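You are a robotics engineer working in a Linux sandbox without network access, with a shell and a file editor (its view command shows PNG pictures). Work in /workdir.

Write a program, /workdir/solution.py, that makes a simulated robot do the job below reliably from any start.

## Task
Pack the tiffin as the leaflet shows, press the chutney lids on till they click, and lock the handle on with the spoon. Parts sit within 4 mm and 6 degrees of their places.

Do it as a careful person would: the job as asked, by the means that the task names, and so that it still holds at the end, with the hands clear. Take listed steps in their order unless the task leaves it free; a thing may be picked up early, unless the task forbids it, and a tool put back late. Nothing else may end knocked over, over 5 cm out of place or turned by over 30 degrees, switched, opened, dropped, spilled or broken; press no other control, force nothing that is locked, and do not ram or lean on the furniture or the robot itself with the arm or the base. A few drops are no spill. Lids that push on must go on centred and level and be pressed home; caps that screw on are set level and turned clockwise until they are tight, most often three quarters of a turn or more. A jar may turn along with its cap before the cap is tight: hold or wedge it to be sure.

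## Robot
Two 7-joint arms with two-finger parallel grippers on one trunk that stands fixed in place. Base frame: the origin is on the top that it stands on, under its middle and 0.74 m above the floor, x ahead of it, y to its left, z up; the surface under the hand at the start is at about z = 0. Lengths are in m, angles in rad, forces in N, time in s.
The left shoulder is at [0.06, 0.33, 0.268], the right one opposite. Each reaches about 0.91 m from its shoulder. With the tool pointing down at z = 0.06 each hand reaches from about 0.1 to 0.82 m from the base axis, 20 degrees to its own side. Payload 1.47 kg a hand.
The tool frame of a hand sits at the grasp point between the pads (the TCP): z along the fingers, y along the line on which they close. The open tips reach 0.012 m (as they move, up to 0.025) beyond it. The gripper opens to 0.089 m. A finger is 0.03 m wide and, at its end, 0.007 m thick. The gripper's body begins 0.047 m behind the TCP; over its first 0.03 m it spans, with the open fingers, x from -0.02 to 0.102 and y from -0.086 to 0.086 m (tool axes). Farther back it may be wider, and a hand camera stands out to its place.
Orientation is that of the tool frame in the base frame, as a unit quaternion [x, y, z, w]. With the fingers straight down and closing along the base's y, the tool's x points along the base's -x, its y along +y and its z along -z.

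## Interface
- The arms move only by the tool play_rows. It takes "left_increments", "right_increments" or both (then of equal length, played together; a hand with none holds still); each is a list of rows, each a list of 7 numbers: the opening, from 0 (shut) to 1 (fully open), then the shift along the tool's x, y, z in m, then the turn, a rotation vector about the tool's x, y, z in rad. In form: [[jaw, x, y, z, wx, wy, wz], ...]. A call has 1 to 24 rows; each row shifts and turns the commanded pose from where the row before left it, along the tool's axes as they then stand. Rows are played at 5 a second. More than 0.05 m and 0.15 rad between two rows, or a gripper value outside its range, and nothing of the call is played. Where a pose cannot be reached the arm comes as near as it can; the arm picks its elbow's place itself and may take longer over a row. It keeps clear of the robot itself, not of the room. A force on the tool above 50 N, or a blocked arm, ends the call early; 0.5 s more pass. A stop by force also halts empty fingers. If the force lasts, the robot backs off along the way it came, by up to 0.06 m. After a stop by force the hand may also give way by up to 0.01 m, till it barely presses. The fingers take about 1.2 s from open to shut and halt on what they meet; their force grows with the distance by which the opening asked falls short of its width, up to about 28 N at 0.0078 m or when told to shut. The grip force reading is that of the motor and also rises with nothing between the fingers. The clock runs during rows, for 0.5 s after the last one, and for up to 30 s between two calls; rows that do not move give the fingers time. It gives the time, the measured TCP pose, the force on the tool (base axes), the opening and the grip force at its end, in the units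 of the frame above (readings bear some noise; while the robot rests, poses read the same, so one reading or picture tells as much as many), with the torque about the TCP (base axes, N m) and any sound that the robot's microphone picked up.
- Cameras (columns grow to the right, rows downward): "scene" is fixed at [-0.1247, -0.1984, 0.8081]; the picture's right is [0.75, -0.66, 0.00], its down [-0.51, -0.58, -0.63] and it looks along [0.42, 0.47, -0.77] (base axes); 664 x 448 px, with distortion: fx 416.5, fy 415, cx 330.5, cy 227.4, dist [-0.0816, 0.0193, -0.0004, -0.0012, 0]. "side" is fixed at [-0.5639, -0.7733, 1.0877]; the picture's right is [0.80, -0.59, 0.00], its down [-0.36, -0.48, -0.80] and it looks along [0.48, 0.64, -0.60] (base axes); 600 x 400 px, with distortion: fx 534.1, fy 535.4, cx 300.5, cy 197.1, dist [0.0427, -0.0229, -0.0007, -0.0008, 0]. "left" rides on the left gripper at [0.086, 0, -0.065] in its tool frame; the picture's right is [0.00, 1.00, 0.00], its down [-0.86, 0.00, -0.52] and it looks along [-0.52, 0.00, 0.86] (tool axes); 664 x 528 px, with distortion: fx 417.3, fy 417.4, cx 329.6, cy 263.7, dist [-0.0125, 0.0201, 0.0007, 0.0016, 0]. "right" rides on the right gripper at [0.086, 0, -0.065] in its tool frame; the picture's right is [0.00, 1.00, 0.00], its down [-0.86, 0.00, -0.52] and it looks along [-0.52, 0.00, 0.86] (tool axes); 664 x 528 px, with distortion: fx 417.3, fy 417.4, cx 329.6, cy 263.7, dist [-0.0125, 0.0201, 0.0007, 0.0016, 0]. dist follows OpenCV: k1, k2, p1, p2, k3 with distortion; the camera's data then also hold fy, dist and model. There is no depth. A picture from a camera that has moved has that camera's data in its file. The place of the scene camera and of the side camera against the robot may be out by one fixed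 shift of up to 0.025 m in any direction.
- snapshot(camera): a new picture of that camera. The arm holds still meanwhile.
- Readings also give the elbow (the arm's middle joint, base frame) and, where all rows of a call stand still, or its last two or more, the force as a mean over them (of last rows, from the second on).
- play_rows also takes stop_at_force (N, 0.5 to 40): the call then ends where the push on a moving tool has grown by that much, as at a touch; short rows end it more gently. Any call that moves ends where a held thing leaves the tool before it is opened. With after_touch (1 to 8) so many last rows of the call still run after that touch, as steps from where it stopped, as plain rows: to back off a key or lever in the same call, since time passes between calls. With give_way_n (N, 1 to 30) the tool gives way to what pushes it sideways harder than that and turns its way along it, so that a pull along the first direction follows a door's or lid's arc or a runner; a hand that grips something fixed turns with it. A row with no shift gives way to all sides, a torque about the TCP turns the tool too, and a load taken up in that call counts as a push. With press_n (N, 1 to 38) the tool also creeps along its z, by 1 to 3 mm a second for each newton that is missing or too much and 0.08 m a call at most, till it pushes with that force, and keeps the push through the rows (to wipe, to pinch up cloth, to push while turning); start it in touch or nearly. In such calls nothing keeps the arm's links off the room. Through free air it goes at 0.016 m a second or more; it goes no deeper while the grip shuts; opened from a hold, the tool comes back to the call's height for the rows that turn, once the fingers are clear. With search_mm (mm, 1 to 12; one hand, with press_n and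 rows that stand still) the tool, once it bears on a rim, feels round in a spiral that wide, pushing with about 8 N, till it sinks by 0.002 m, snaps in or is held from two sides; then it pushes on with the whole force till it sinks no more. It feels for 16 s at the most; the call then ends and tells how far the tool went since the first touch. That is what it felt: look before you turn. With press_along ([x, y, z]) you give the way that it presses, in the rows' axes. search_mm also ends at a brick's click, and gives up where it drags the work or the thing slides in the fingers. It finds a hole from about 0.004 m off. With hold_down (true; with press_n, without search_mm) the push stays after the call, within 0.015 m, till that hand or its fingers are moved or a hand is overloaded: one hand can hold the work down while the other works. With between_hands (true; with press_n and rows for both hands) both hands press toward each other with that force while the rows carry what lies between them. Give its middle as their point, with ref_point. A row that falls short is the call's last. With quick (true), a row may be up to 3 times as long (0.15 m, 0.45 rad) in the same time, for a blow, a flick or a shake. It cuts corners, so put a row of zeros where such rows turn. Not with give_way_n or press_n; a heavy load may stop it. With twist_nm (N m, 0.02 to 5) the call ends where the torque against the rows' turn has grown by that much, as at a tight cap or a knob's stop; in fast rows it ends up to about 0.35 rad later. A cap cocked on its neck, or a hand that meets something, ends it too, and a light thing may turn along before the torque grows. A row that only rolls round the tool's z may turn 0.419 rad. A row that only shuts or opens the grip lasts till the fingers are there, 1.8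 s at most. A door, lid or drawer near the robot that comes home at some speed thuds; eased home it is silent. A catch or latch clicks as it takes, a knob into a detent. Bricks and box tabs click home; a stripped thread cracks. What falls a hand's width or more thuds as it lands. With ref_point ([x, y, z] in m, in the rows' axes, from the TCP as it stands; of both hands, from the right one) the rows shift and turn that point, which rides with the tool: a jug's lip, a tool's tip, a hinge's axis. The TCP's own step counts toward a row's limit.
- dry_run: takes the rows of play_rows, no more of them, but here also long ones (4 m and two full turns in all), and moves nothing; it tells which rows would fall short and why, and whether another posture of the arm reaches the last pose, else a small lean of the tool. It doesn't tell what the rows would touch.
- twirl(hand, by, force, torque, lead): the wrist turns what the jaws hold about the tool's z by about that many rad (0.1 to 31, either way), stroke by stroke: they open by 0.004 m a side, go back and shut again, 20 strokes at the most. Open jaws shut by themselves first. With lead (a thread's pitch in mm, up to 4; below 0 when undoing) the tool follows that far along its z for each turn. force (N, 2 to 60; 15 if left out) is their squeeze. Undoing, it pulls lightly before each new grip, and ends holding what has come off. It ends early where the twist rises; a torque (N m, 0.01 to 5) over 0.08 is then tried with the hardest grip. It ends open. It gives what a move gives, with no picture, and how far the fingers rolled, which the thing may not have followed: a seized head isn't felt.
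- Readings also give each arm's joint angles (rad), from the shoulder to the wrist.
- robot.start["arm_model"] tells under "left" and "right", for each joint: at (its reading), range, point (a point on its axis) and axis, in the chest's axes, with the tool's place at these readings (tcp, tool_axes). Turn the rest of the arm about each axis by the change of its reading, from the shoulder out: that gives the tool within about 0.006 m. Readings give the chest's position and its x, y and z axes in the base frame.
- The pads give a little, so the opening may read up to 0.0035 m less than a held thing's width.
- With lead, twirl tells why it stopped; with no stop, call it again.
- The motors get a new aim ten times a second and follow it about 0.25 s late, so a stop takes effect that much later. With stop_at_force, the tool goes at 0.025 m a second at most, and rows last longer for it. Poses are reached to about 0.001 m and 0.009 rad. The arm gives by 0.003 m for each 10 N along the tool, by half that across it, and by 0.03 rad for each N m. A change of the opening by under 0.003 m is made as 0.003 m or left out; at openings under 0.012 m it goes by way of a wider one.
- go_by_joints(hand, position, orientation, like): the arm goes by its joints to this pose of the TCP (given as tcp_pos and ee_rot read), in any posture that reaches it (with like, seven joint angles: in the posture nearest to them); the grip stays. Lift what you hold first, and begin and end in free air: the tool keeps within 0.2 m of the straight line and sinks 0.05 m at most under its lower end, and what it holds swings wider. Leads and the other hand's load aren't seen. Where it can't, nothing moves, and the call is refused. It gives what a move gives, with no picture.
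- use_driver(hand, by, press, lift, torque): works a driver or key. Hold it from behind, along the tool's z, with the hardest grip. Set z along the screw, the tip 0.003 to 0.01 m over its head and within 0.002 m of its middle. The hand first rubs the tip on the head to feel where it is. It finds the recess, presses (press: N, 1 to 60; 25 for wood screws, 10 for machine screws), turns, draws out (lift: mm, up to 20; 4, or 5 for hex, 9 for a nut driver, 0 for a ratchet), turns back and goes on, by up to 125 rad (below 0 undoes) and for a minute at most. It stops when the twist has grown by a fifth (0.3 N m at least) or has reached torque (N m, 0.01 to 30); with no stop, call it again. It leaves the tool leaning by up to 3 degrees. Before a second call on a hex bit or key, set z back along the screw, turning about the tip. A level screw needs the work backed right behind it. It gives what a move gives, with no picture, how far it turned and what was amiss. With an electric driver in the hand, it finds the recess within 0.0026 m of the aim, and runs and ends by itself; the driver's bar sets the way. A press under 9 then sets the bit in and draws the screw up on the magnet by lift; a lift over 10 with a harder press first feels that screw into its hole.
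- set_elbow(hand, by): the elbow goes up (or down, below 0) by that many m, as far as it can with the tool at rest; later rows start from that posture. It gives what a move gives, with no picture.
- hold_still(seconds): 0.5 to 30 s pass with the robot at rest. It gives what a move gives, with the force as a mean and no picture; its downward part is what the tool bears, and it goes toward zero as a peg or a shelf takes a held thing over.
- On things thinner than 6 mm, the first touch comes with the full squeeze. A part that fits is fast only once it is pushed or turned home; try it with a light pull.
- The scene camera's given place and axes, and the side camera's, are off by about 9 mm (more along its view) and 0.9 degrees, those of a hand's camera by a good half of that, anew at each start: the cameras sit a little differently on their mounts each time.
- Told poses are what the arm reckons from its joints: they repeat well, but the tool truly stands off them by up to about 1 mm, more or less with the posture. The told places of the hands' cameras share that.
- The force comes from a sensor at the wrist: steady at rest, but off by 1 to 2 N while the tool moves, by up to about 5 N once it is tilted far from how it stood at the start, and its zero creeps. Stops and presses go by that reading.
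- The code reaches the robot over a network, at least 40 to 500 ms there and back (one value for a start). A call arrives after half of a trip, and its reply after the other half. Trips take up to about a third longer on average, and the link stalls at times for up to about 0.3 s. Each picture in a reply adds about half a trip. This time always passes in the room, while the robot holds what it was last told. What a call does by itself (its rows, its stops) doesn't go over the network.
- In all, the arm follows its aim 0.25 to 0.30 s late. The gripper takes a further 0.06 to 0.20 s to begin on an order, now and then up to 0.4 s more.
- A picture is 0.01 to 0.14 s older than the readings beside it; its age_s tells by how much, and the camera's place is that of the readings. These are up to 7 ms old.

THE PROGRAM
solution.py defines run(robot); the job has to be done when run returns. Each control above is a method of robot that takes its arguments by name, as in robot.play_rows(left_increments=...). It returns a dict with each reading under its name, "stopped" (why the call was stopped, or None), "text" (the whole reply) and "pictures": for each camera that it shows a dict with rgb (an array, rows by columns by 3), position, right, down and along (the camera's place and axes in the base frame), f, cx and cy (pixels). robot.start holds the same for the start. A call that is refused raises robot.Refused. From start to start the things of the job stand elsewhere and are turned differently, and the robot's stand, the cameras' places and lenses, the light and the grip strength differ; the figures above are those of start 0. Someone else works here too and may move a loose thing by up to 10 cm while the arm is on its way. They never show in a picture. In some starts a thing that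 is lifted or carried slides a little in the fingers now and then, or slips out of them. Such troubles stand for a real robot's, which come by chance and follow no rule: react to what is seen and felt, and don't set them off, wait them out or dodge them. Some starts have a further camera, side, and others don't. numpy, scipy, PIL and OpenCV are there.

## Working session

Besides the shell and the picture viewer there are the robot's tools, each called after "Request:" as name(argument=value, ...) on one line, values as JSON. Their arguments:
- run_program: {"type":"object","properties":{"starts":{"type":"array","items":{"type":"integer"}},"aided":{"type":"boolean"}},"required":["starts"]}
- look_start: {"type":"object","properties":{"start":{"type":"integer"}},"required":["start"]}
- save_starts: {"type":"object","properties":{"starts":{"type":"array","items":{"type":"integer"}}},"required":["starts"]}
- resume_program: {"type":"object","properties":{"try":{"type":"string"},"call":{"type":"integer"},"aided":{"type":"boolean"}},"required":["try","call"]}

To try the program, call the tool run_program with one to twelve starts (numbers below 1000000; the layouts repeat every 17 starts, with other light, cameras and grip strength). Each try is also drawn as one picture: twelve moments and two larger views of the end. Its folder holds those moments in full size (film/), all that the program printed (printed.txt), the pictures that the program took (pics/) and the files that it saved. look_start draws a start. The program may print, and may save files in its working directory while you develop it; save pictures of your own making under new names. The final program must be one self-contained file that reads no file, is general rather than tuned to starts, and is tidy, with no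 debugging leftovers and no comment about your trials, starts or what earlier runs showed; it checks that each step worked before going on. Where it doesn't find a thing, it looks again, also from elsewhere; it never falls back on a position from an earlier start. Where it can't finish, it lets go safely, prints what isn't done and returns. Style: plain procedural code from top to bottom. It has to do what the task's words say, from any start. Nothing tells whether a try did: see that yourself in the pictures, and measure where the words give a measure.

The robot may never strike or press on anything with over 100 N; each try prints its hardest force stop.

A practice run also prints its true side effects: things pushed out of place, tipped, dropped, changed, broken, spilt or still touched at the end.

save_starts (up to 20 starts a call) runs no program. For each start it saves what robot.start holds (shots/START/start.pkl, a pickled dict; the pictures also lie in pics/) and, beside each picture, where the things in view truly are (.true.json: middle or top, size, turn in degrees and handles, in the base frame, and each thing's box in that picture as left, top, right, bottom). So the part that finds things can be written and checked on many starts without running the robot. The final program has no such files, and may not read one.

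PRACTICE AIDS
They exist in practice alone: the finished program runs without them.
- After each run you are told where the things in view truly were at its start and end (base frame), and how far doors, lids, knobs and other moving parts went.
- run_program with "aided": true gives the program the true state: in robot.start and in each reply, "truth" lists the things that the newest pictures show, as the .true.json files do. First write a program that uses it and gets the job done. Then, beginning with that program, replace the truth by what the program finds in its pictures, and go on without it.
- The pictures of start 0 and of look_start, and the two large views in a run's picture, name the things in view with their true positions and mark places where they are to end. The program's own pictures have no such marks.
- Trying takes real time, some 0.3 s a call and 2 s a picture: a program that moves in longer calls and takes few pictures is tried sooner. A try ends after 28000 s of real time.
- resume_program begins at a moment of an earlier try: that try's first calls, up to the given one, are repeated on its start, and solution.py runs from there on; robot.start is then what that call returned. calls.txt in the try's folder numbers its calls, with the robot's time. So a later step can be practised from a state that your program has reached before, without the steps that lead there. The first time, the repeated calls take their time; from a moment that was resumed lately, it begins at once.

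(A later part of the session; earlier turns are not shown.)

```bash
cd /workdir; cat src/m9_act.py
```

```text
# ---------------------------------------------------------------- keeping track of the parts

def past_the_uprights(picture):
    return masked(picture, [moved(state["parts"]["carrier"]["pose"], upright * MM) for upright in UPRIGHTS])


def past_the_stack(part, pictures):
    """The pictures without what the stack's wall and uprights hide of a part."""
    carrier, top = state["parts"]["carrier"], top_vessel()
    walls = [] if top is carrier or top is part else [(top["pose"], top["form"]["top"] - MM)]
    return [dict(picture if part is carrier else past_the_uprights(picture), walls=walls) for picture in pictures]


def locate(part, pictures, shift, rise=0.0, least=0.35):
    """A standing part's pose, or None if the pictures do not show it near its known place."""
    form, views = part["form"], past_the_stack(part, pictures)
    edged = [by_colour(view) for view in views] if part["packed"] and part["kind"] in FOOD else views
    pose = fit(form, part["pose"], edged, level_spread(form, shift, rise))
    score = edge_score(form, pose, edged)
    if part["tint"] != "steel" or not part["packed"]:
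        score *= min(1, 2.5 * tint_score(form, part["tint"], pose, views))
    note("track", part["name"], round(score, 2), "moved", (untwist(inverse(part["pose"]) @ pose) * 1000).round(1), "true", off_truth(part, pose), state["tag"])  #DBG
    return pose if score > least else None


def track(part, pictures, shift, rise=0.0):
    """Brings a standing part's pose up to date; False if it is not there."""
    pose = locate(part, pictures, shift, rise)
    if pose is not None:
        relocate(part, pose)
    return pose is not None


def look_at(hand, spot, distance, headings):
    """A picture of a spot from near each of some headings."""
    pictures = []
    for wanted in headings:
        near = wanted + np.array([0, 25, -25, 50, -50, 75, -75]) * DEG
        pictures += look_from(hand, [eye_on(spot, distance + more, heading, pitch)
                                     for more, pitch in ((0, 0), (0.05, 0), (0.05, 0.25), (0.05, -0.3)) for heading in near])
    return pictures


def seek_on_seats(part, pictures):
    """Sees whether a lost part has fallen onto its seat; food may also have fallen onto the free seat of its like."""
    for twin in known_parts():
        if not twin["packed"] and (twin is part or twin["kind"] == part["kind"] in FOOD):
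            shift = (1.5 if part["tint"] == "steel" else 4.5) * MM
            pose = locate(dict(part, pose=seat_of(twin), packed=True), pictures, shift, least=0.53)
            if pose is not None:
                part["place"], twin["place"] = twin["place"], part["place"]
                part.update(pose=pose, packed=True, lost=False, tries=0)
                return


def inspect_stack(hand):
    """Measures the carrier and what lies open in it from two sides, and searches for whatever is missing."""
    carrier = state["parts"]["carrier"]
    take_over(hand)
    for _ in range(3):
        state["tag"] = "inspect"  #DBG
        sides = yaw_of(carrier["pose"]) + np.array([90, -90]) * DEG
        sides = sorted(sides, key=lambda side: np.cos(side - yaw_of(tool_now(hand))))
        pictures = look_at(hand, moved(carrier["pose"], (0, 0, 0.07)), 0.255, sides)
        for part in known_parts():
            if part["lost"]:
                seek_on_seats(part, pictures)
        top = top_vessel()
        if track(carrier, pictures, 1.5 * MM, 0.7 * MM) and (top is carrier or track(top, pictures, 1.5 * MM, 0.7 * MM)):
            break
        find_again(top, hand)
    else:
        return False
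    state["measured by"] = hand
    lidded = [part["host"] for part in open_parts()]
    for part in open_parts():
        if part["name"] in lidded:
            continue
        shift, rise = (1.5 if part["tint"] == "steel" else 3) * MM, 0.7 * MM * (part["host"] != top["name"])
        if not (track(part, pictures, shift, rise) or track(part, pictures, 7 * MM)):
            part.update(packed=False, lost=True)
        elif part["kind"] == "lid":
            state["parts"][part["host"]]["pose"] = part["pose"] @ inverse(part["place"])
    return all(find_again(part, hand) for part in known_parts() if part["lost"])


def sightings_of(part, pictures, box):
    """Sightings of a lost part within a box on the table, or in the stack, best first."""
    top = top_vessel()
    if part is top:
        return detect(part["kind"], part["tint"], pictures, box, part["pose"][2, 3], 6)
    seat, steel = seat_of(part)[2, 3], part["tint"] == "steel"
    places = [(box, floor, 6) for floor in {0, RESTS_AT.get(part["kind"], 0)}]
    places += [(box_round(top["pose"], 0.04), floor, 1 if steel else 4)
               for floor in np.arange(seat if steel else top["pose"][2, 3] + 6 * MM, seat + 0.028, 8 * MM)]
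    others = [other for other in known_parts((part["name"],)) if not other["packed"]] + open_parts() + [top]
    others = [other for other in others if (other["tint"] == "steel") == steel and other["kind"] != "carrier"]
    views = past_the_stack(part, pictures)
    sightings = [sighting for place in places for sighting in detect(part["kind"], part["tint"], views, *place, fallen=True)]
    return sorted((sighting for sighting in sightings if not overlaps(part["kind"], sighting[1], others)),
                  key=lambda sighting: -sighting[0])


def find_again(part, hand):
    """Looks for a part that is not where it was: round its last place first, then all over the table."""
    last, room, carrier = part["pose"], state["room"], state["parts"]["carrier"]
    state["tag"] = "search"  #DBG
    for phase in range(3):
        if phase:
            pictures = [picture for side in (OTHER[hand], hand) for picture in survey(side, 2 * phase)]
            box = (0.0, room["front"], room["left"] - 1.15, room["left"])
        else:
            pictures = look_at(hand, last[:3, 3], 0.36, yaw_of(tool_now(hand)) + np.array([180, 90, 0, -90]) * DEG)
            box = box_round(last, 0.14)
        for score, pose in sightings_of(part, pictures, box)[:1]:
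            note("search", part["name"], phase, round(score, 2), pose[:3, 3], round(tilt_of(pose) / DEG), off_truth(part, pose), level=int(score < 0.5))  #DBG
            if score > 0.6 - 0.05 * phase:
                if part is top_vessel():
                    pose = pose @ at(yaw=np.pi * (pose[:3, 0] @ last[:3, 0] < 0))
                    part, pose = carrier, pose @ inverse(last) @ carrier["pose"]
                relocate(part, pose)
                part["lost"] = False
                claim_room()
                return True
    return False


# ---------------------------------------------------------------- picking up and setting down

def take_over(hand):
    state["at work"] = hand
    return park(OTHER[hand])


def reach(hand, joints):
    """Travels to a posture with an empty hand; one that cannot be reached is left out of later plans."""
    arrived = travel(hand, joints)
    if not arrived:
        state["refused"].append((hand, joints))
    return arrived


def within_reach(hand, tools):
    """Whether the robot would let the tool glide from where it is through some poses."""
    poses = [state["aim"][hand]] + tools
    rows = [[state["jaw"][hand] / FULL_OPEN, *untwist(inverse(a) @ b)] for a, b in zip(poses, poses[1:])]
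    possible = "fall short" not in call("dry_run", **{hand + "_increments": rows})["text"]
    if not possible:
        state["refused"].append((hand, joints_now(hand)))
    return possible


def rehearse(part, plan):
    """Goes a plan's way backward with the empty hand, so that it meets with no refusal once it holds the part."""
    hand, seat = plan["hand"], target_of(part, plan)
    route = find_route(hand, plan["over_part"], plan["over_seat"], plan["laden"], surroundings(hand, (part["name"],)),
                       part["kind"] != "spoon")
    if not route:
        note("no laden route", part["name"], level=0)  #DBG
        state["refused"] += [(hand, plan["over_part"]), (hand, plan["over_seat"])]
        return False
    plan["route"] = [plan["over_part"]] + route
    set_jaw(hand, plan["wide"])
    return (reach(hand, plan["over_seat"])
            and within_reach(hand, [pose @ plan["tool"] for pose in way_in(part, plan["tool"], seat, plan["spot"] is None)])
            and all(reach(hand, joints) for joints in plan["route"][-2::-1])
            and within_reach(hand, [part["pose"] @ plan["pick_turn"] @ plan["tool"]]))


def target_of(part, plan):
    return (landing_of(part) if plan["spot"] is None else plan["spot"]) @ plan["seat_turn"]


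def rise_to(hand, height):
    aim = state["aim"][hand]
    return glide(hand, raised(aim, max(height - aim[2, 3], 3 * MM)))


def height_of(hand, joints):
    return joint_frames(hand, joints)[7][2, 3]


def withdraw(hand, opening, joints):
    """Opens the fingers and lifts the tool to the height that it has in a posture."""
    set_jaw(hand, opening)
    rise_to(hand, height_of(hand, joints))


def squeeze(part, plan):
    """Shuts the fingers, on food no further than it takes to bear; False if they are not on the part then."""
    hand, soft = plan["hand"], part["kind"] in FOOD
    for notch in np.arange(5) + min(part["misses"], 2) if soft else [0]:
        set_jaw(hand, plan["loose"])
        set_jaw(hand, plan["tight"] - 0.8 * MM * notch, MM * soft)
        note("grip", state["jaw"][hand], opening_now(hand), state["now"][hand + "_grasp_force"], force_now(hand))  #DBG
        held_open = part["kind"] == "roll" or opening_now(hand) - state["jaw"][hand] > 0.5 * MM
        if held_open and state["now"][hand + "_grasp_force"] > (1 if part["kind"] == "roll" else 2.8):
            return abs(opening_now(hand) - plan["width"]) < 3 * MM
    return False


def pick_up(part, plan):
    """Looks at the part under the hand and shuts the fingers on it; False if that fails."""
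    hand = plan["hand"]
    set_jaw(hand, plan["wide"])
    glide(hand, raised(part["pose"] @ plan["tool"], 0.056))
    state["tag"] = "pick " + part["name"]  #DBG
    pose = locate(part, [take_picture(hand)], (1 if part["packed"] else 4) * MM)
    if pose is None:
        part["lost"] = not part["packed"]
        return False
    if not part["packed"]:
        part["pose"] = pose
    low, lead = part["pose"] @ plan["tool"], shortfall(hand)
    if glide(hand, raised(low, 0.035)) and not glide(hand, at(*(lead + shortfall(hand)) * 0.4) @ low, 2.5 * MM, 4):
        glide(hand, raised(tool_now(hand), 1.5 * MM))
    high = (tool_now(hand) - low)[2, 3]
    note("pick miss", ((tool_now(hand) - low)[:3, 3] * 1000).round(1))  #DBG
    plan["gripped"] = inverse(raised(plan["tool"], high))
    if high < 3.5 * MM and squeeze(part, plan):
        return True
    state["refused"].append((hand, plan["over_part"]))
    return False


def steady(laddu, plan):
    """Picks a laddu up, having let it go just over its plate a few times first.

    So it rolls onto its steady side there and not in the tin, and it shows to which side it settles when let go.
    """
    hand = plan["hand"]
    laddu["pose"] = raised(laddu["pose"], min(RESTS_AT["laddu"] - laddu["pose"][2, 3], 0))
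    for releases in range(7):
        before = laddu["pose"]
        if releases:
            glide(hand, raised(state["aim"][hand], drop_of(laddu, plan["tool"])))
        if not pick_up(laddu, plan):
            return False
        if releases >= 3 and apart(before, laddu["pose"]) < 4.3 * MM:
            plan["seat_turn"] = plan["seat_turn"] @ at(y=-0.85 * (inverse(before) @ laddu["pose"])[1, 3])
            break
    return True


def held_form(part, hand):
    """A part's shape in the fingers, which squash a roll."""
    form = part["form"]
    return dict(form, bodies=[form["bodies"][0] * (1, opening_now(hand) / 0.028, 1)]) if part["kind"] == "roll" else form


def pinch_of(tool):
    """A level frame in the middle of the pads, with y along the line on which they close."""
    return tool @ frame((0, 0, 0.015), rot_y(-np.arcsin(tool[2, 0])))


def fit_held(form, picture, held, play):
    """The score and the pose in the tool frame with which a picture shows a held part, within some play of a pose."""
    tool = picture["tool"]
    pose = fit(form, tool @ held, [picture], np.multiply(play, [MM] * 3 + [DEG] * 3), pinch_of(tool))
    return edge_score(form, pose, [picture]), inverse(tool) @ pose


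def fit_gripped(part, plan, picture):
    play = PLAY_IN_GRIP.get(part["kind"], PLAY_IN_GRIP["tin"])
    return fit_held(held_form(part, plan["hand"]), picture, plan["gripped"], play)[1]


def take_stock(part, plan):
    """Notes how a part looks in the fingers when it has just been lifted."""
    picture = take_picture(plan["hand"])
    plan["seen"], plan["form"] = fit_gripped(part, plan, picture), held_form(part, plan["hand"])
    if part["tint"] == "steel":
        plan["form"] = as_seen(plan["form"], picture["tool"] @ plan["seen"], picture)


def measure_hold(part, plan):
    """Finds out how a part sits in the fingers. Gives the picture past the part, or None if they have lost it."""
    hand, form, before = plan["hand"], plan["form"], plan["seen"]
    state["tag"] = "hold " + part["name"]  #DBG
    picture = take_picture(hand)
    view, tool = past_the_uprights(picture) if part["kind"] in THREADED else picture, picture["tool"]
    still_score = fit_held(form, view, before, [0.15] * 6)[0]
    slid_score, slid = fit_held(form, view, before, SLIDE_IN_GRIP)
    pinch = inverse(tool) @ pinch_of(tool)
    shift, turn = np.linalg.norm(untwist(inverse(pinch) @ slid @ inverse(before) @ pinch).reshape(2, 3), axis=1)
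    note("hold", part["name"], round(still_score, 2), round(slid_score, 2), "slid", (untwist(inverse(pinch) @ slid @ inverse(before) @ pinch) * 1000).round(1), "true", off_truth(part, picture["tool"] @ plan["gripped"]), opening_now(hand))  #DBG
    if abs(opening_now(hand) - plan["width"]) > 3.3 * MM or part["tint"] != "steel" and max(still_score, slid_score) < 0.33:
        return None
    if slid_score > max(still_score + 0.1, 0.42) and (shift > 1.6 * MM or turn > 1.15 * DEG):
        note("SLID", part["name"], level=0)  #DBG
        plan["seen"], plan["gripped"] = slid, slid @ inverse(before) @ plan["gripped"]
    plan["held"] = fit_gripped(part, plan, view) if part["kind"] in ("spoon", "pot", "lid") else plan["gripped"]
    return masked(picture, hulls_of(part["kind"], tool @ plan["seen"]))


def take_aim(part, plan):
    """Measures the held part and its seat in one picture; False if either is not there."""
    picture, host = measure_hold(part, plan), state["parts"][part["host"]]
    if picture is None or plan["spot"] is not None:
        return picture is not None
    return locate(host, [picture], MM) is not None if host["kind"] == "carrier" else track(host, [picture], 0.7 * MM)


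def tool_over_seat(part, plan, height):
    """The tool pose that holds a part that far over its seat."""
    return raised(target_of(part, plan), height) @ inverse(plan["held"])


def deliver(part, plan):
< truncated 81 characters >e if it is lost or stopped on the way."""
    hand = plan["hand"]
    state["slipped at"], part["packed"], plan["held"] = None, False, plan["gripped"]
    glide(hand, raised(state["aim"][hand], 6 * MM))
    take_stock(part, plan)
    rise_to(hand, height_of(hand, plan["over_part"]))
    if not all(travel(hand, joints, part["name"], plan["laden"]) for joints in plan["route"][1:]):
        return False
    if part["kind"] == "spoon" and plan["spot"] is None:
        return thread_spoon(part, plan)
    for _ in range(2):
        if lower(part, plan):
            return True
        rise_to(hand, height_of(hand, plan["over_seat"]))
    return False


def put_back(part, plan):
    """Returns a part that could not be seated to where it was taken from, or else sets it down where the hand is."""
    hand, slipped_at = plan["hand"], state["slipped at"]
    if opening_now(hand) > plan["width"] - 3.3 * MM:
        low = raised(part["pose"], 0.01 if part["kind"] in FOOD else -3 * MM) @ inverse(plan["held"])
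        if not (travel(hand, plan["over_part"], part["name"], plan["laden"]) and glide(hand, raised(low, 0.04), stop=4)):
            low = raised(state["aim"][hand], (low - state["aim"][hand])[2, 3])
        glide(hand, low, MM, 2)
    if slipped_at is not None:
        part["pose"] = at(*(slipped_at @ plan["held"])[:2, 3])
    part["lost"] = True
    withdraw(hand, plan["loose"], plan["over_part"])


def set_down(part, plan):
    """Feels a held part down onto its seat; where it catches on the way, it is tried again a little to each side."""
    hand, final, steel, lead = plan["hand"], plan["spot"] is None, part["tint"] == "steel", np.zeros(3)
    for aside in HOPS:
        drop = drop_of(part, inverse(plan["held"])) * final
        low = at(*aside) @ tool_over_seat(part, plan, drop)
        start = (state["aim"][hand] - low)[2, 3]
        stages = [start - 3 * MM, *np.arange(start - 6 * MM, 0.02, -0.019)] if steel else []
        for height in [height for height in stages + [0.016, 0.013, 0.010] if height < start - 2 * MM]:
            if not glide(hand, at(*lead) @ raised(low, height), (0.8 if steel else 3) * MM, 2.2):
                break
            # The arm stops a little beside its aim, so the aim is made to lead by as much.
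            lead += 0.6 * (raised(low, height) - tool_now(hand))[:3, 3]
        else:
            glide(hand, at(*lead) @ raised(low, 0 if drop else -3.5 * MM), (1.2 if drop else 0.6) * MM, 2)
        short = (tool_now(hand) - low)[2, 3]
        note("lowered", part["name"], (aside * 1000).round(1), round(short * 1000, 1), "at", ((tool_now(hand) - low)[:2, 3] * 1000).round(1), "lead", (lead * 1000).round(1), force_now(hand), state["now"][hand + "_torque"])  #DBG
        if steel and measure_hold(part, plan) is None:
            break
        # A tin that hangs on an upright may turn in the fingers instead of stopping them.
        tilt = tilt_of(tool_now(hand) @ plan["held"])
        if short < (9 if not final else 2.8 if steel else 4.5) * MM and tilt < 4 * DEG:
            return True
        glide(hand, raised(state["aim"][hand], 0.011 + 0.07 * tilt), 2 * MM)
    return False


def lower(part, plan):
    """Lowers a held part onto its seat; False if it is lost or stopped on the way."""
    hand = plan["hand"]
    height = (state["aim"][hand] - tool_over_seat(part, plan, 0))[2, 3]
    for height in [height] + [0.047] * bool(part["tint"] != "steel" and height > 0.06):
        if not (glide(hand, tool_over_seat(part, plan, height)) and take_aim(part, plan)
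                and glide(hand, tool_over_seat(part, plan, height))):
            return False
    return set_down(part, plan)


def shift_over(part, hand):
    """Takes a gripped part the last few millimetres to its seat. A laddu tends to roll, so every other time it is lifted."""
    start, lifted = tool_now(hand), part["kind"] == "laddu" and part["tries"] % 2 == 1
    lift = (2.2 if lifted else 0.5) * MM
    goal = at(*offset_of(part), lift) @ start
    if lifted:
        glide(hand, raised(start, lift), 0.7 * MM, 2.5)
    if glide(hand, goal, 0.7 * MM, 2.5):
        glide(hand, at(*shortfall(hand)[:2] * 0.7, 0.5 * MM - lift) @ goal, 0.7 * MM, 2.5)


def move_part(part, plan):
    """Carries a plan out. What is packed already is only shifted, except for a lid that would not click."""
    hand = plan["hand"]
    part["pose"] = part["pose"] @ plan["pick_turn"]
    rolls_on = part["kind"] == "laddu" and plan["spot"] is None and part["pose"][2, 3] < 0.01
    if not (steady if rolls_on else pick_up)(part, plan):
        withdraw(hand, plan["wide"], plan["over_part"])
        return
    if part["packed"] and part["kind"] != "lid":
        shift_over(part, hand)
    elif deliver(part, plan):
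        part["tries"] = 0
    else:
        state["tag"] = "failed"; take_picture(plan["hand"]); note("FAILED", part["name"], off_truth(part, seat_of(part)), level=0)  #DBG
        put_back(part, plan)
        part["misses"] += 1
        return
    withdraw(hand, plan["loose"], plan["over_seat"])
    part.update(pose=target_of(part, dict(plan, seat_turn=at())), packed=plan["spot"] is None)
    state["refused"] = state["refused"][-4:]


def clicked():
    return any("snap" in sound or "click" in sound for sound in state["heard"])


def press_lid(lid, hand):
    """Presses on the lid that the shut fingers touch, harder step by step, until it clicks."""
    aim, here, free, give = state["aim"][hand], tool_now(hand), force_now(hand), np.zeros(2)
    for _ in range(18):
        drift, push = (tool_now(hand) - here)[:3, 3], force_now(hand) - free
        note("press", push, (drift * 1000).round(1), (untwist(inverse(here) @ tool_now(hand))[3:] / DEG).round(1))  #DBG
        if clicked() or push[2] > 39 or drift[2] < -5 * MM:
            break
        # The loaded arm bends sideways as well; the aim leads against that, so that the pot is not dragged.
        error = drift[:2] - 0.15 * MM * push[:2]
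        give += 0.4 * error
        if not urge(hand, (*(-give - 0.7 * error), -2.3 * MM)):
            break
    urge(hand, (raised(aim, 3 * MM) - state["aim"][hand])[:3, 3], 8)
    if clicked():
        lid.update(fast=True, tries=0)


def drag(part, hand, way):
    """Bears lightly on the part that the shut fingers touch, and draws it along a level way."""
    goal, free = tool_now(hand)[:2, 3] + way, force_now(hand)
    for _ in range(6):
        if (force_now(hand) - free)[2] < 1.3:
            urge(hand, (0, 0, -0.8 * MM))
            note("bear", force_now(hand) - free)  #DBG
    for _ in range(4):
        rest = 0.7 * (goal - tool_now(hand)[:2, 3])
        if not urge(hand, (*rest, 0), 3 + int(np.linalg.norm(rest) / (2 * MM)), stop_at_force=4 if part["kind"] in FOOD else 14):
            return
        note("drag", ((goal - tool_now(hand)[:2, 3]) * 1000).round(1), force_now(hand))  #DBG
    urge(hand, (*-shortfall(hand)[:2], 0), 2)


def push_roll(roll, hand):
    """Pushes a roll in to its goal with the back of the finger that stands between it and the tin's wall."""
    start, goal = state["aim"][hand], goal_of(roll)
    for _ in range(2):
        beside = moved(inverse(goal), tool_now(hand)[:3, 3])[1]
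        way = np.sign(beside) * (26.4 * MM + opening_now(hand) / 2) - beside
        note("push", round(way * 1000, 1), force_now(hand))  #DBG
        if way * beside > 0 or not glide(hand, at(*way * goal[:3, 1]) @ state["aim"][hand], 0.7 * MM, 2):
            break
    glide(hand, start, 2 * MM)


def touch(part, plan):
    """Carries out a plan to press, push or drag a part; False if the hand does not get there."""
    hand, low = plan["hand"], plan["low"]
    set_jaw(hand, plan["wide"])
    if not (reach(hand, plan["over_part"]) and within_reach(hand, [low])):
        return False
    if glide(hand, raised(low, 0.016), 3 * MM, 4):
        low = at(*shortfall(hand)) @ low
        if plan["deed"] == "push":
            if glide(hand, low, 1.5 * MM, 2.5):
                push_roll(part, hand)
        elif not (glide(hand, raised(low, 4 * MM), 0.7 * MM, 2.5) and glide(hand, raised(low, -5 * MM), 0.4 * MM, 2)):
            if plan["deed"] == "press":
                press_lid(part, hand)
            else:
                drag(part, hand, plan["way"])
                part.update(pose=at(*plan["way"]) @ part["pose"], lost=not part["packed"])
    rise_to(hand, height_of(hand, plan["over_part"]))
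    return True


def is_seated(part):
    """Whether a part is packed and needs no setting right; the more often that was tried, the more is let pass."""
    if not (part["packed"] and part["fast"]):
        return False
    lidded = part["name"] in [other["host"] for other in open_parts()]
    movable = part["kind"] in FOOD + ("pot", "lid", "spoon") and not lidded
    return not movable or error_of(part) < (2.3 + 0.12 * part["tries"]) * MM


def try_to_seat(part):
    """Makes one attempt at getting a part to its place; False if there is no way left to try."""
    for _ in range(20):
        plan = choose_plan(part)
        note("plan", part["name"], round(plan["cost"], 1), plan.get("hand"), plan.get("over_part"), plan.get("over_seat"), plan.get("spot") is not None)  #DBG
        if plan["cost"] == np.inf:
            break
        if state["measured by"] != plan["hand"] and plan["spot"] is None:
            if not inspect_stack(plan["hand"]):
                break
        elif "low" in plan:
            if take_over(plan["hand"]) and touch(part, plan):
                return True
        elif take_over(plan["hand"]) and rehearse(part, plan):
            state["heard"] = []
            move_part(part, plan)
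            return True
    return False


def thread_spoon(part, plan):
    """Slides the held spoon through both uprights; where its tip butts, it is tried a little higher or lower."""
    def tool_at(out, up=1.5 * MM):
        return seat_of(part) @ at(out, 0, up) @ inverse(plan["held"])

    hand = plan["hand"]
    for out in (SPOON_RUN, SPOON_RUN - 4 * MM):
        if not (glide(hand, tool_at(out, 12 * MM), stop=3) and take_aim(part, plan)):
            return False
    for face in (0.0645, -0.0615):
        out, measured = face + 0.094 - part["place"][0, 3], plan["held"]
        for droop, swerve in [(0.3, 0), (1.8, 0), (-1.2, 0), (3.3, 0), (-2.7, 0), (4.8, 0), (6.3, 0), (2, 3), (2, -3)]:
            plan["held"] = measured @ BOWL @ twist(np.array([0, 0, 0, 0, -droop, swerve]) / 167) @ inverse(BOWL)
            glide(hand, tool_at(out + 3 * MM), 4 * MM, 4)
            through = glide(hand, tool_at(out - 9 * MM), 0.8 * MM, 1.5)
            note("poke", face, droop, swerve, through, force_now(hand), off_truth(part, tool_now(hand) @ plan["held"]))  #DBG
            if through:
                break
            glide(hand, at(*seat_of(part)[:3, 0] * 6 * MM) @ state["aim"][hand])
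        else:
            glide(hand, tool_at(SPOON_RUN + 4 * MM))
            return False
    glide(hand, tool_at(0, 0.5 * MM), MM, 2)
    return True


def pack(part):
    """Takes a part to its place and sees to it that it, and all else that lies open in the carrier, sits right."""
    state["refused"] = []
    for _ in range(30):
        amiss = next((other for other in [part] + open_parts() if not is_seated(other)), None)
        if amiss is None:
            return True
        amiss["tries"] += 1
        if try_to_seat(amiss):
            if amiss["misses"] > 7 or not inspect_stack(state["at work"]):
                break
        elif amiss["packed"] and amiss["fast"]:
            amiss["tries"] = np.inf
            note("no way", amiss["name"], level=-1)  #DBG
        else:
            break
        note(amiss["name"], state["at work"][0], "seen", (-seat_of(amiss)[:2, :2].T @ offset_of(amiss) * 1000).round(1), "true", true_in_carrier(amiss), level=0)  #DBG
    return False


def settle():
    """Gives the laddus time to roll on before the cover hides them, and sets them right if they do."""
    for _ in range(4):
        last = open_parts()[-1]
        for _ in range(3):
            call("hold_still", seconds=30)
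        if not inspect_stack(state["at work"]):
            return False
        if all(map(is_seated, open_parts())):
            break
        if not pack(last):
            return False
    return True


def choose_spoon_side():
    """Turns the carrier's frame so that the spoon goes in from the end that is easier to reach."""
    parts = state["parts"]
    carrier, spoon, costs = parts["carrier"], parts["spoon"], []
    state["parts"] = {"carrier": carrier, "spoon": spoon}
    for _ in range(2):
        carrier["pose"] = carrier["pose"] @ at(yaw=np.pi)
        cost = make_plan(spoon, seat_of(spoon))["cost"]
        costs.append((cost if cost < np.inf else 10 + plan_relay(spoon)["cost"], carrier["pose"]))
    carrier["pose"] = min(costs, key=lambda pair: pair[0])[1]
    state["parts"] = parts


def find_everything():
    """Measures the room, the cameras' mounts and all the parts; False if one stays missing."""
    pictures, used = look_round_the_room(), 0
    for phase in range(4):
        for hand in HANDS:
            pictures += survey(hand, phase)
            calibrate(hand, pictures)
        if find_parts(pictures[used:]):
            bare = measure_room(pictures)["bare"]
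            state["room"].update(bare=bare, free=np.float32(ndimage.distance_transform_edt(bare) * ROOM_STEP))
            claim_room()
            return True
        used = len(pictures)
    return False


def run(robot):
    state.clear()
    state.update({"robot": robot, "now": dict(robot.start), "refused": [], "at work": "right", "measured by": None,
                  "mount": dict.fromkeys(HANDS, np.zeros(6)), "balance": dict.fromkeys(HANDS, np.ones(3)),
                  "bias": dict.fromkeys(HANDS, np.zeros(2)),
                  "jaw": dict.fromkeys(HANDS, FULL_OPEN), "heard": [], "chance": np.random.default_rng(0)})
    state["aim"] = {hand: tool_now(hand) for hand in HANDS}
    state["parts"] = {name: {"name": name, "kind": kind, "tint": tint, "form": SHAPES[kind], "host": host,
                             "place": at(*np.multiply(place, MM)), "pose": None, "packed": kind == "carrier",
                             "fast": kind != "lid", "lost": False, "tries": 0, "misses": 0}
                      for name, kind, tint, host, place in LEAFLET}
    waiting = list(state["parts"].values())[1:]
    if find_everything():
        choose_spoon_side()
        while waiting and (waiting[0]["kind"] != "cover" or settle()) and pack(waiting[0]):
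            waiting.pop(0)
    else:
        print("Not found:", ", ".join(name for name, part in state["parts"].items() if part["pose"] is None))
    for hand in (state["at work"], OTHER[state["at work"]]):
        park(hand)
    waiting += [part for part in known_parts() if part["packed"] and error_of(part) > TOLERANCE]
    print("Not in place: " + ", ".join(part["name"] for part in waiting) if waiting else "The tiffin is packed and locked.")
```

```bash
cd /workdir; cat src/m8_plan.py
```

```text
# ---------------------------------------------------------------- choosing grips

def grip(tools, wide, tight, width, loose, lowest=0.0, spare=()):
    """How a kind of part is handled (lengths in mm).

    tools: tool poses in the part's frame; wide, tight, loose: the openings with which it is approached, held
    and let go; width: what the jaws read on it; lowest: how high the dividers keep the TCP over its seat;
    spare: more tool poses, good only for taking it from an awkward spot to a better one.
    """
    return {"tools": tools, "wide": wide * MM, "tight": tight * MM, "width": width * MM, "loose": loose * MM,
            "lowest": lowest * MM, "spare": list(spare)}


def rim_grips(height):
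    return [at(yaw=turn * DEG) @ tool_down(0, 57.35 * MM, height * MM, heading)
            for turn in (0, 15, -15, 30, -30, 50, -50) for heading in (0, np.pi)]


def middle_grips(height, shifts, pitch=0):
    """Grips across a part's middle, shifted along the pads, and pitched about the fingertips."""
    return [tool_down(0, 0, (height - 24) * MM, 0, pitch * DEG) @ at(shift * MM, 0, -24 * MM) for shift in shifts]


def leaning_grips(height, pitches=(25, 38, -50)):
    """Grips that take a part's middle with the end of the pads, and keep their low corner at some height."""
    return [tool_down(0, 0, (height + 9 * abs(np.sin(pitch * DEG)) + 7 * np.cos(pitch * DEG)) * MM, 0, pitch * DEG)
            @ at(-np.sign(pitch) * 6 * MM, 0, -17 * MM) for pitch in pitches]


BOWL = at(73 * MM, 0, 4.5 * MM)
GRIPS = {
    "two-part tin": grip(rim_grips(53), 25, 0, 4.4, 16),
    "four-part tin": grip(rim_grips(53), 25, 0, 4.4, 16),
    "cover": grip(rim_grips(35.5), 22, 0, 4.4, 14),
    "handle": grip([tool_down(0, 0, 56 * MM, np.pi / 2)], 36, 0, 13.6, 26),
    "spoon": grip([BOWL @ tool_down(heading=np.pi, pitch=pitch * DEG) @ at(-along * MM, 0, -depth * MM)
                   for pitch, along, depth in ((18, 0, 16), (35, 0, 16), (18, 11.5, 22))], 42, 18, 27.6, 36,
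                  spare=[BOWL @ tool_down(z=21.5 * MM, heading=heading) for heading in (0, np.pi)]),
    "roll": grip(middle_grips(30.5, (0, 8, -4, -8, 16)), 42, 25.2, 24.6, 30, 36.7, leaning_grips(1.5)),
    "laddu": grip(middle_grips(36, (8, -8, 10, -10)), 48, 30, 30.7, 36, 44.2, leaning_grips(4.5)),
    "packed laddu": grip(middle_grips(44.2, (6, -6, 10, -10)), 32.3, 27, 27, 32.3),
    "packed pot": grip(middle_grips(44.5, (-2, 2)), 44, 34.5, 38.8, 44),
    "pot": grip(middle_grips(38, (-2, 2)) + middle_grips(39, (-5, 0), 12) + middle_grips(41, (-6, -3), 28),
                54, 34.5, 38.3, 44, spare=leaning_grips(10)),
    "lid": grip(middle_grips(26.5, (-3, 3)) + middle_grips(27, (-7, -3), 12) + middle_grips(27.5, (-12, -11), 28),
                58, 38, 44.8, 50),
}
SPOON_RUN = 0.152
# How far (mm, degrees) a held part may lie off its planned pose, and how far it may slide, about the middle of the pads.
PLAY_IN_GRIP = {"tin": (2, 1, 1, 1, 2, 1), "laddu": (2, 1, 1, 0, 0, 0), "roll": (2, 1, 1, 0, 2, 1), "pot": (2, 1, 0.7, 0.3, 1, 0),
                "lid": (2, 1, 0.7, 0.3, 1, 0), "spoon": (0.6, 0.3, 0.2, 0.3, 1, 1)}
SLIDE_IN_GRIP = (0.8, 0.2, 3.5, 0.4, 2.5, 0.2)
HOPS = [MM * radius * np.array([np.cos(angle), np.sin(angle)]) for radius, count in ((0, 1), (0.8, 5), (1.5, 9), (2.2, 9))
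        for angle in np.arange(count) * 4 * np.pi / count]


def slab(x_from, x_to, y_from, y_to, z):
    """Points 3 mm apart or less all over a level rectangle that is given in mm."""
    sides = [np.linspace(low, high, int((high - low) / 3) + 2) for low, high in ((x_from, x_to), (y_from, y_to))]
    return np.array(list(itertools.product(*sides, [z]))) * MM


def grips_of(part):
    return GRIPS.get("packed " * part["packed"] + part["kind"], GRIPS[part["kind"]])


def hand_points(opening):
    """Points all over the underside of the gripper and its camera, in the tool frame."""
    half, tip = opening / 2 / MM, tip_reach(opening) / MM
    links = slab(-9, 9, half + 14, half + 50, tip)
    links[:, 2] -= np.interp(links[:, 1] / MM - half, (13, 19.5, 33, 50), (33, 43, 55, 72)) * MM
    corners = np.array(list(itertools.product((-15, 15), [half + 7], tip - np.arange(0, 45, 3)))) * MM
    finger = np.vstack([slab(-15, 15, half, half + 7, tip), slab(-9, 9, half + 7, half + 13, tip - 8), corners, links])
    return np.vstack([finger, finger * (1, -1, 1), slab(-23, 32, -51, 51, -47), slab(72, 106, -12, 12, -65),
                      slab(32, 72, -5, 5, -80), slab(-55, -23, -16, 16, -80), ring(45, -100) * MM])


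def crowding(points, ignore):
    """A cost for how tight it is for a hand whose underside has these points; infinite if it does not fit."""
    near = [part for part in known_parts(ignore) if np.linalg.norm(part["pose"][:2, 3] - points[0, :2]) < 0.25]
    gap = min([gap_to_part(part, points) for part in near] + [0.02])
    if min(gap, points[:, 2].min()) < 0.7 * MM:
        return np.inf
    room = state["room"]
    covered = sample(np.float32(~room["bare"]), (points[:, :2] - ROOM_BOX[::2]) / ROOM_STEP)
    unsure = (points[:, 2] < 0.02) * 3 + (points[:, 1] < room["clutter"] + 0.13) * (points[:, 2] < 0.19)
    return 0.004 / gap + (covered * unsure).sum() / 400


def turns_of(part, step):
    """The turns about its own upright after which a part is the same; a round part turns in steps."""
    return [at(yaw=yaw) for yaw in np.arange(0, 2 * np.pi - 0.01, part["form"]["period"] or step)]


def drop_of(part, tool):
    """How far over its seat a part has to be let go."""
    return max(grips_of(part)["lowest"] - tool[2, 3], 0)


def way_in(part, tool, seat, final):
    """The poses of a part from where it sets out for a seat to where it is let go."""
    if not final:
        return [raised(seat, 0.06), seat]
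    if part["kind"] == "spoon":
        return [seat @ at(SPOON_RUN + 0.004, 0, 0.015), seat @ at(SPOON_RUN), seat]
    return [raised(seat, UPRIGHT_TOP + 0.012 - seat[2, 3]), raised(seat, drop_of(part, tool))]


def pick_options(part, tool):
    """Ways (cost, turn of the part, tool poses) to take a part with a grip; under a shoulder it is not lifted high."""
    points, options, spoon = hand_points(grips_of(part)["wide"]), [], state["parts"]["spoon"]
    if part["kind"] == "lid" and gap_to_part(spoon, moved(part["pose"], ring(22 * MM, 0))) < 0:
        return options
    lifts = [(0.06, 0.5), (max(0.06, UPRIGHT_TOP + 0.012 - part["pose"][2, 3]), 0)]
    shoulders = np.array([(*place, 0.125) for place in SHOULDER.values()])
    if gap_between(part_balls(part["name"], raised(part["pose"], lifts[1][0])), shoulders) < 0:
        lifts.pop()
    for turn in turns_of(part, 15 * DEG):
        low = part["pose"] @ turn @ tool
        cost = crowding(moved(low, points), (part["name"],))
        if part["packed"] and part["kind"] == "laddu":
            cost += 400 * abs(low[:3, 0] @ (seat_of(part) - part["pose"])[:3, 3])
        options += [(cost + more, turn, [raised(low, lift), low]) for lift, more in lifts]
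    return options


def place_options(part, tool, seat, final):
    """Ways (cost, turn of the seat, tool poses) to set a part down with a grip."""
    points, options = hand_points(grips_of(part)["width" if part["kind"] == "roll" else "loose"]), []
    for turn in turns_of(part, (3 if final else 15) * DEG):
        tools = [pose @ tool for pose in way_in(part, tool, seat @ turn, final)]
        cost = 0 if part["kind"] == "spoon" else crowding(moved(tools[-1], points), (part["name"],))
        options.append((cost, turn, tools))
    return options


def best_approach(hand, stance, options, tool_balls, ignore, limit):
    """The cheapest option that an arm can do for less than limit: (cost, turn, first posture)."""
    around = surroundings(hand, ignore, state["parked"][OTHER[hand]])
    best = (np.inf, None, None)
    for cost, turn, tools in sorted(options, key=lambda option: option[0]):
        if cost >= min(limit, best[0]):
            break
        for effort, joints in postures(hand, stance, tools, tool_balls, (around[0], around[1][:0])):
            if cost + effort < best[0] and clearance(hand, joints, tool_balls, around) > 4 * MM:
                best = (cost + effort, turn, joints)
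    return best


def preference(hand, stance):
    return 0.3 * (hand != state["at work"]) + 1.5 * (stance != STANCES[0])


def make_plan(part, seat, final=True):
    """The hand and the grip with which a part is best taken to a seat; the cost is infinite if there is none."""
    style, name, best = grips_of(part), part["name"], {"cost": np.inf}
    for index, tool in enumerate(style["tools"] + style["spare"] * (not final)):
        picks, places = pick_options(part, tool), place_options(part, tool, seat, final)
        laden = np.vstack([hand_balls(style["width"]), part_balls(name, inverse(tool))])
        for stance, hand in itertools.product(STANCES, HANDS):
            cost = 0.25 * (index // 2) + preference(hand, stance)
            place = best_approach(hand, stance, places, laden, (name,), best["cost"] - cost)
            pick = best_approach(hand, stance, picks, hand_balls(style["wide"]), (), min(99, best["cost"]) - cost - place[0])
            if cost + place[0] + pick[0] < best["cost"]:
                best = dict(style, cost=cost + place[0] + pick[0], hand=hand, tool=tool, laden=laden, spot=None if final else seat,
                            pick_turn=pick[1], over_part=pick[2], seat_turn=place[1], over_seat=place[2])
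    return best


def touches_of(part, deed):
    """The opening and the tool poses (cost, pose) with which the fingers get at a part.

    To push a roll they straddle the tin's wall. Otherwise they bear on its top, or on a pot's rim;
    if the part is packed, over its middle.
    """
    if deed == "push":
        along, side = moved(inverse(seat_of(part)), part["pose"][:3, 3])[0], np.sign(part["place"][1, 3])
        return 24 * MM, [(0, seat_of(part) @ tool_down(along, side * 45 * MM, 34 * MM, heading)) for heading in (0, np.pi)]
    pitches = (0, 12) if part["packed"] else (0, 12, 28)
    asides = (0, 10, -10, 20, -20) if part["kind"] == "lid" and not part["packed"] else [0]
    opening = 27 * MM * (part["kind"] == "pot")
    return opening, [(0.1 * (pitch + abs(aside)), part["pose"] @ tool_down(0, 0, part["form"]["top"], heading * DEG, pitch * DEG)
                      @ at(-15 * MM * (pitch > 0), aside * MM, -tip_reach(opening)))
                     for pitch, aside, heading in itertools.product(pitches, asides, range(0, 360, 6))]


def plan_touch(part, deed, way=None):
    """The hand, the tool pose and the posture over it with which a part is best pressed, pushed, or dragged a level way."""
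    (opening, touches), best = touches_of(part, deed), {"cost": np.inf}
    ignore = [part["name"]] + [part["host"]] * (part["packed"] and (part["kind"] == "lid" or deed == "push"))
    points = hand_points(opening)
    options = [(cost + crowding(moved(low, points), ignore), low, [raised(low, UPRIGHT_TOP + 0.04 - low[2, 3]), low])
               for cost, low in touches]
    for stance, hand in itertools.product(STANCES, HANDS):
        bias = 2 * preference(hand, stance)
        cost, low, joints = best_approach(hand, stance, options, hand_balls(opening), (), best["cost"] - bias)
        if cost + bias < best["cost"]:
            best = {"cost": cost + bias, "hand": hand, "deed": deed, "wide": opening, "low": low, "way": way,
                    "over_part": joints, "spot": None}
    return best


def plan_setting_right(part):
    """A plan for a packed part that is not seated. A lid that will not click is put on anew."""
    if part["kind"] == "roll":
        along, outward = moved(inverse(goal_of(part)), part["pose"][:3, 3])[:2] * np.sign(part["place"][1, 3])
        plan = plan_touch(part, "push") if abs(along) < outward < 10 * MM and part["tries"] % 3 else {"cost": np.inf}
        return plan if plan["cost"] < np.inf else plan_touch(part, "drag", offset_of(part))
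    if part["kind"] == "lid" and (part["fast"] or part["tries"] <= 3):
        return plan_touch(part, "drag" if part["fast"] else "press", offset_of(part))
    plan = make_plan(part, landing_of(part))
    return plan_touch(part, "drag", offset_of(part)) if plan["cost"] == np.inf and part["kind"] == "pot" else plan


def gaps_round(part, pose):
    """How much room a part in some pose has toward each of the other parts."""
    level = posts_of(part["kind"], pose)[:, [0, 1, 3, 2]] * (1, 1, 0, 1)
    return np.array([gap_between(level, posts_of(other["kind"], other["pose"])[:, [0, 1, 3, 2]] * (1, 1, 0, 1))
                     for other in known_parts((part["name"],))])


def bare_round(part, pose):
    """How much bare table there is round a part in some pose."""
    posts = posts_of(part["kind"], pose)
    return (sample(state["room"]["free"], (posts[:, :2] - ROOM_BOX[::2]) / ROOM_STEP) - posts[:, 2]).min()


def plan_drawing_out(part):
    """A plan that draws a part out from between or under others, to where the fingers can get round it."""
    least, merits = np.minimum(gaps_round(part, part["pose"]) - MM, 2 * MM), []
    for length, angle in itertools.product((0.01, 0.02, 0.035, 0.05), np.arange(0, 360, 15) * DEG):
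        way = length * np.array([np.cos(angle), np.sin(angle)])
        gaps = [gaps_round(part, at(*way * share) @ part["pose"]) for share in (0.1, 0.3, 0.6, 1)]
        if np.all(gaps > least) and gaps[-1].min() > least.min() + 5 * MM:
            bare = 0 if part["kind"] in FOOD else min(bare_round(part, at(*way) @ part["pose"]), 0.01)
            merits.append((min(gaps[-1].min(), 0.02) + 0.5 * bare - 0.1 * length, way))
    return plan_touch(part, "drag", max(merits, key=lambda merit: merit[0])[1]) if merits else {"cost": np.inf}


def plan_relay(part):
    """A plan that sets a part down on a free spot from which it can be taken to its seat."""
    handy, tried, best = at(0.4, state["parts"]["carrier"]["pose"][1, 3] / 2), [part["pose"]], {"cost": np.inf}
    spots = [at(x, y, 0, yaw) for x in np.arange(0.2, 0.5, 0.04) for y in np.arange(-0.2, 0.45, 0.04)
             for yaw in np.arange(0, part["form"]["period"] + 0.01, np.pi / 4)]
    for spot in sorted(spots, key=lambda spot: apart(spot, handy)):
        if bare_round(part, spot) < 0.015 or gaps_round(part, spot).min() < 0.015:
            continue
        if any(apart(spot, other) < 0.05 and abs(yaw_of(spot) - yaw_of(other)) < 0.1 for other in tried):
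            continue
        tried.append(spot)
        onward = make_plan(dict(part, pose=spot), landing_of(part))["cost"]
        plan = make_plan(part, spot, final=False) if onward < best["cost"] else best
        if plan["cost"] + onward < best["cost"]:
            best = dict(plan, cost=plan["cost"] + onward)
        if len(tried) >= (4 if best["cost"] < np.inf else 30):
            break
    return best


def choose_plan(part):
    """The next thing to do about a part that is not seated.

    A packed one is pressed or shifted. For a loose one that cannot be taken straight to its seat, one just
    like it is taken; failing that, it is first set down somewhere better, or drawn out into the open.
    """
    if part["packed"]:
        return plan_setting_right(part)
    plan = make_plan(part, landing_of(part))
    for twin in known_parts((part["name"],)):
        if plan["cost"] == np.inf and not twin["packed"] and (twin["kind"], twin["tint"]) == (part["kind"], part["tint"]):
            part["pose"], twin["pose"] = twin["pose"], part["pose"]
            plan = make_plan(part, landing_of(part))
    if plan["cost"] == np.inf or len(state["refused"]) > 8:
        plan = min(plan, plan_relay(part), key=lambda choice: choice["cost"])
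    return plan_drawing_out(part) if plan["cost"] == np.inf and part["kind"] in FOOD + ("lid",) else plan
```

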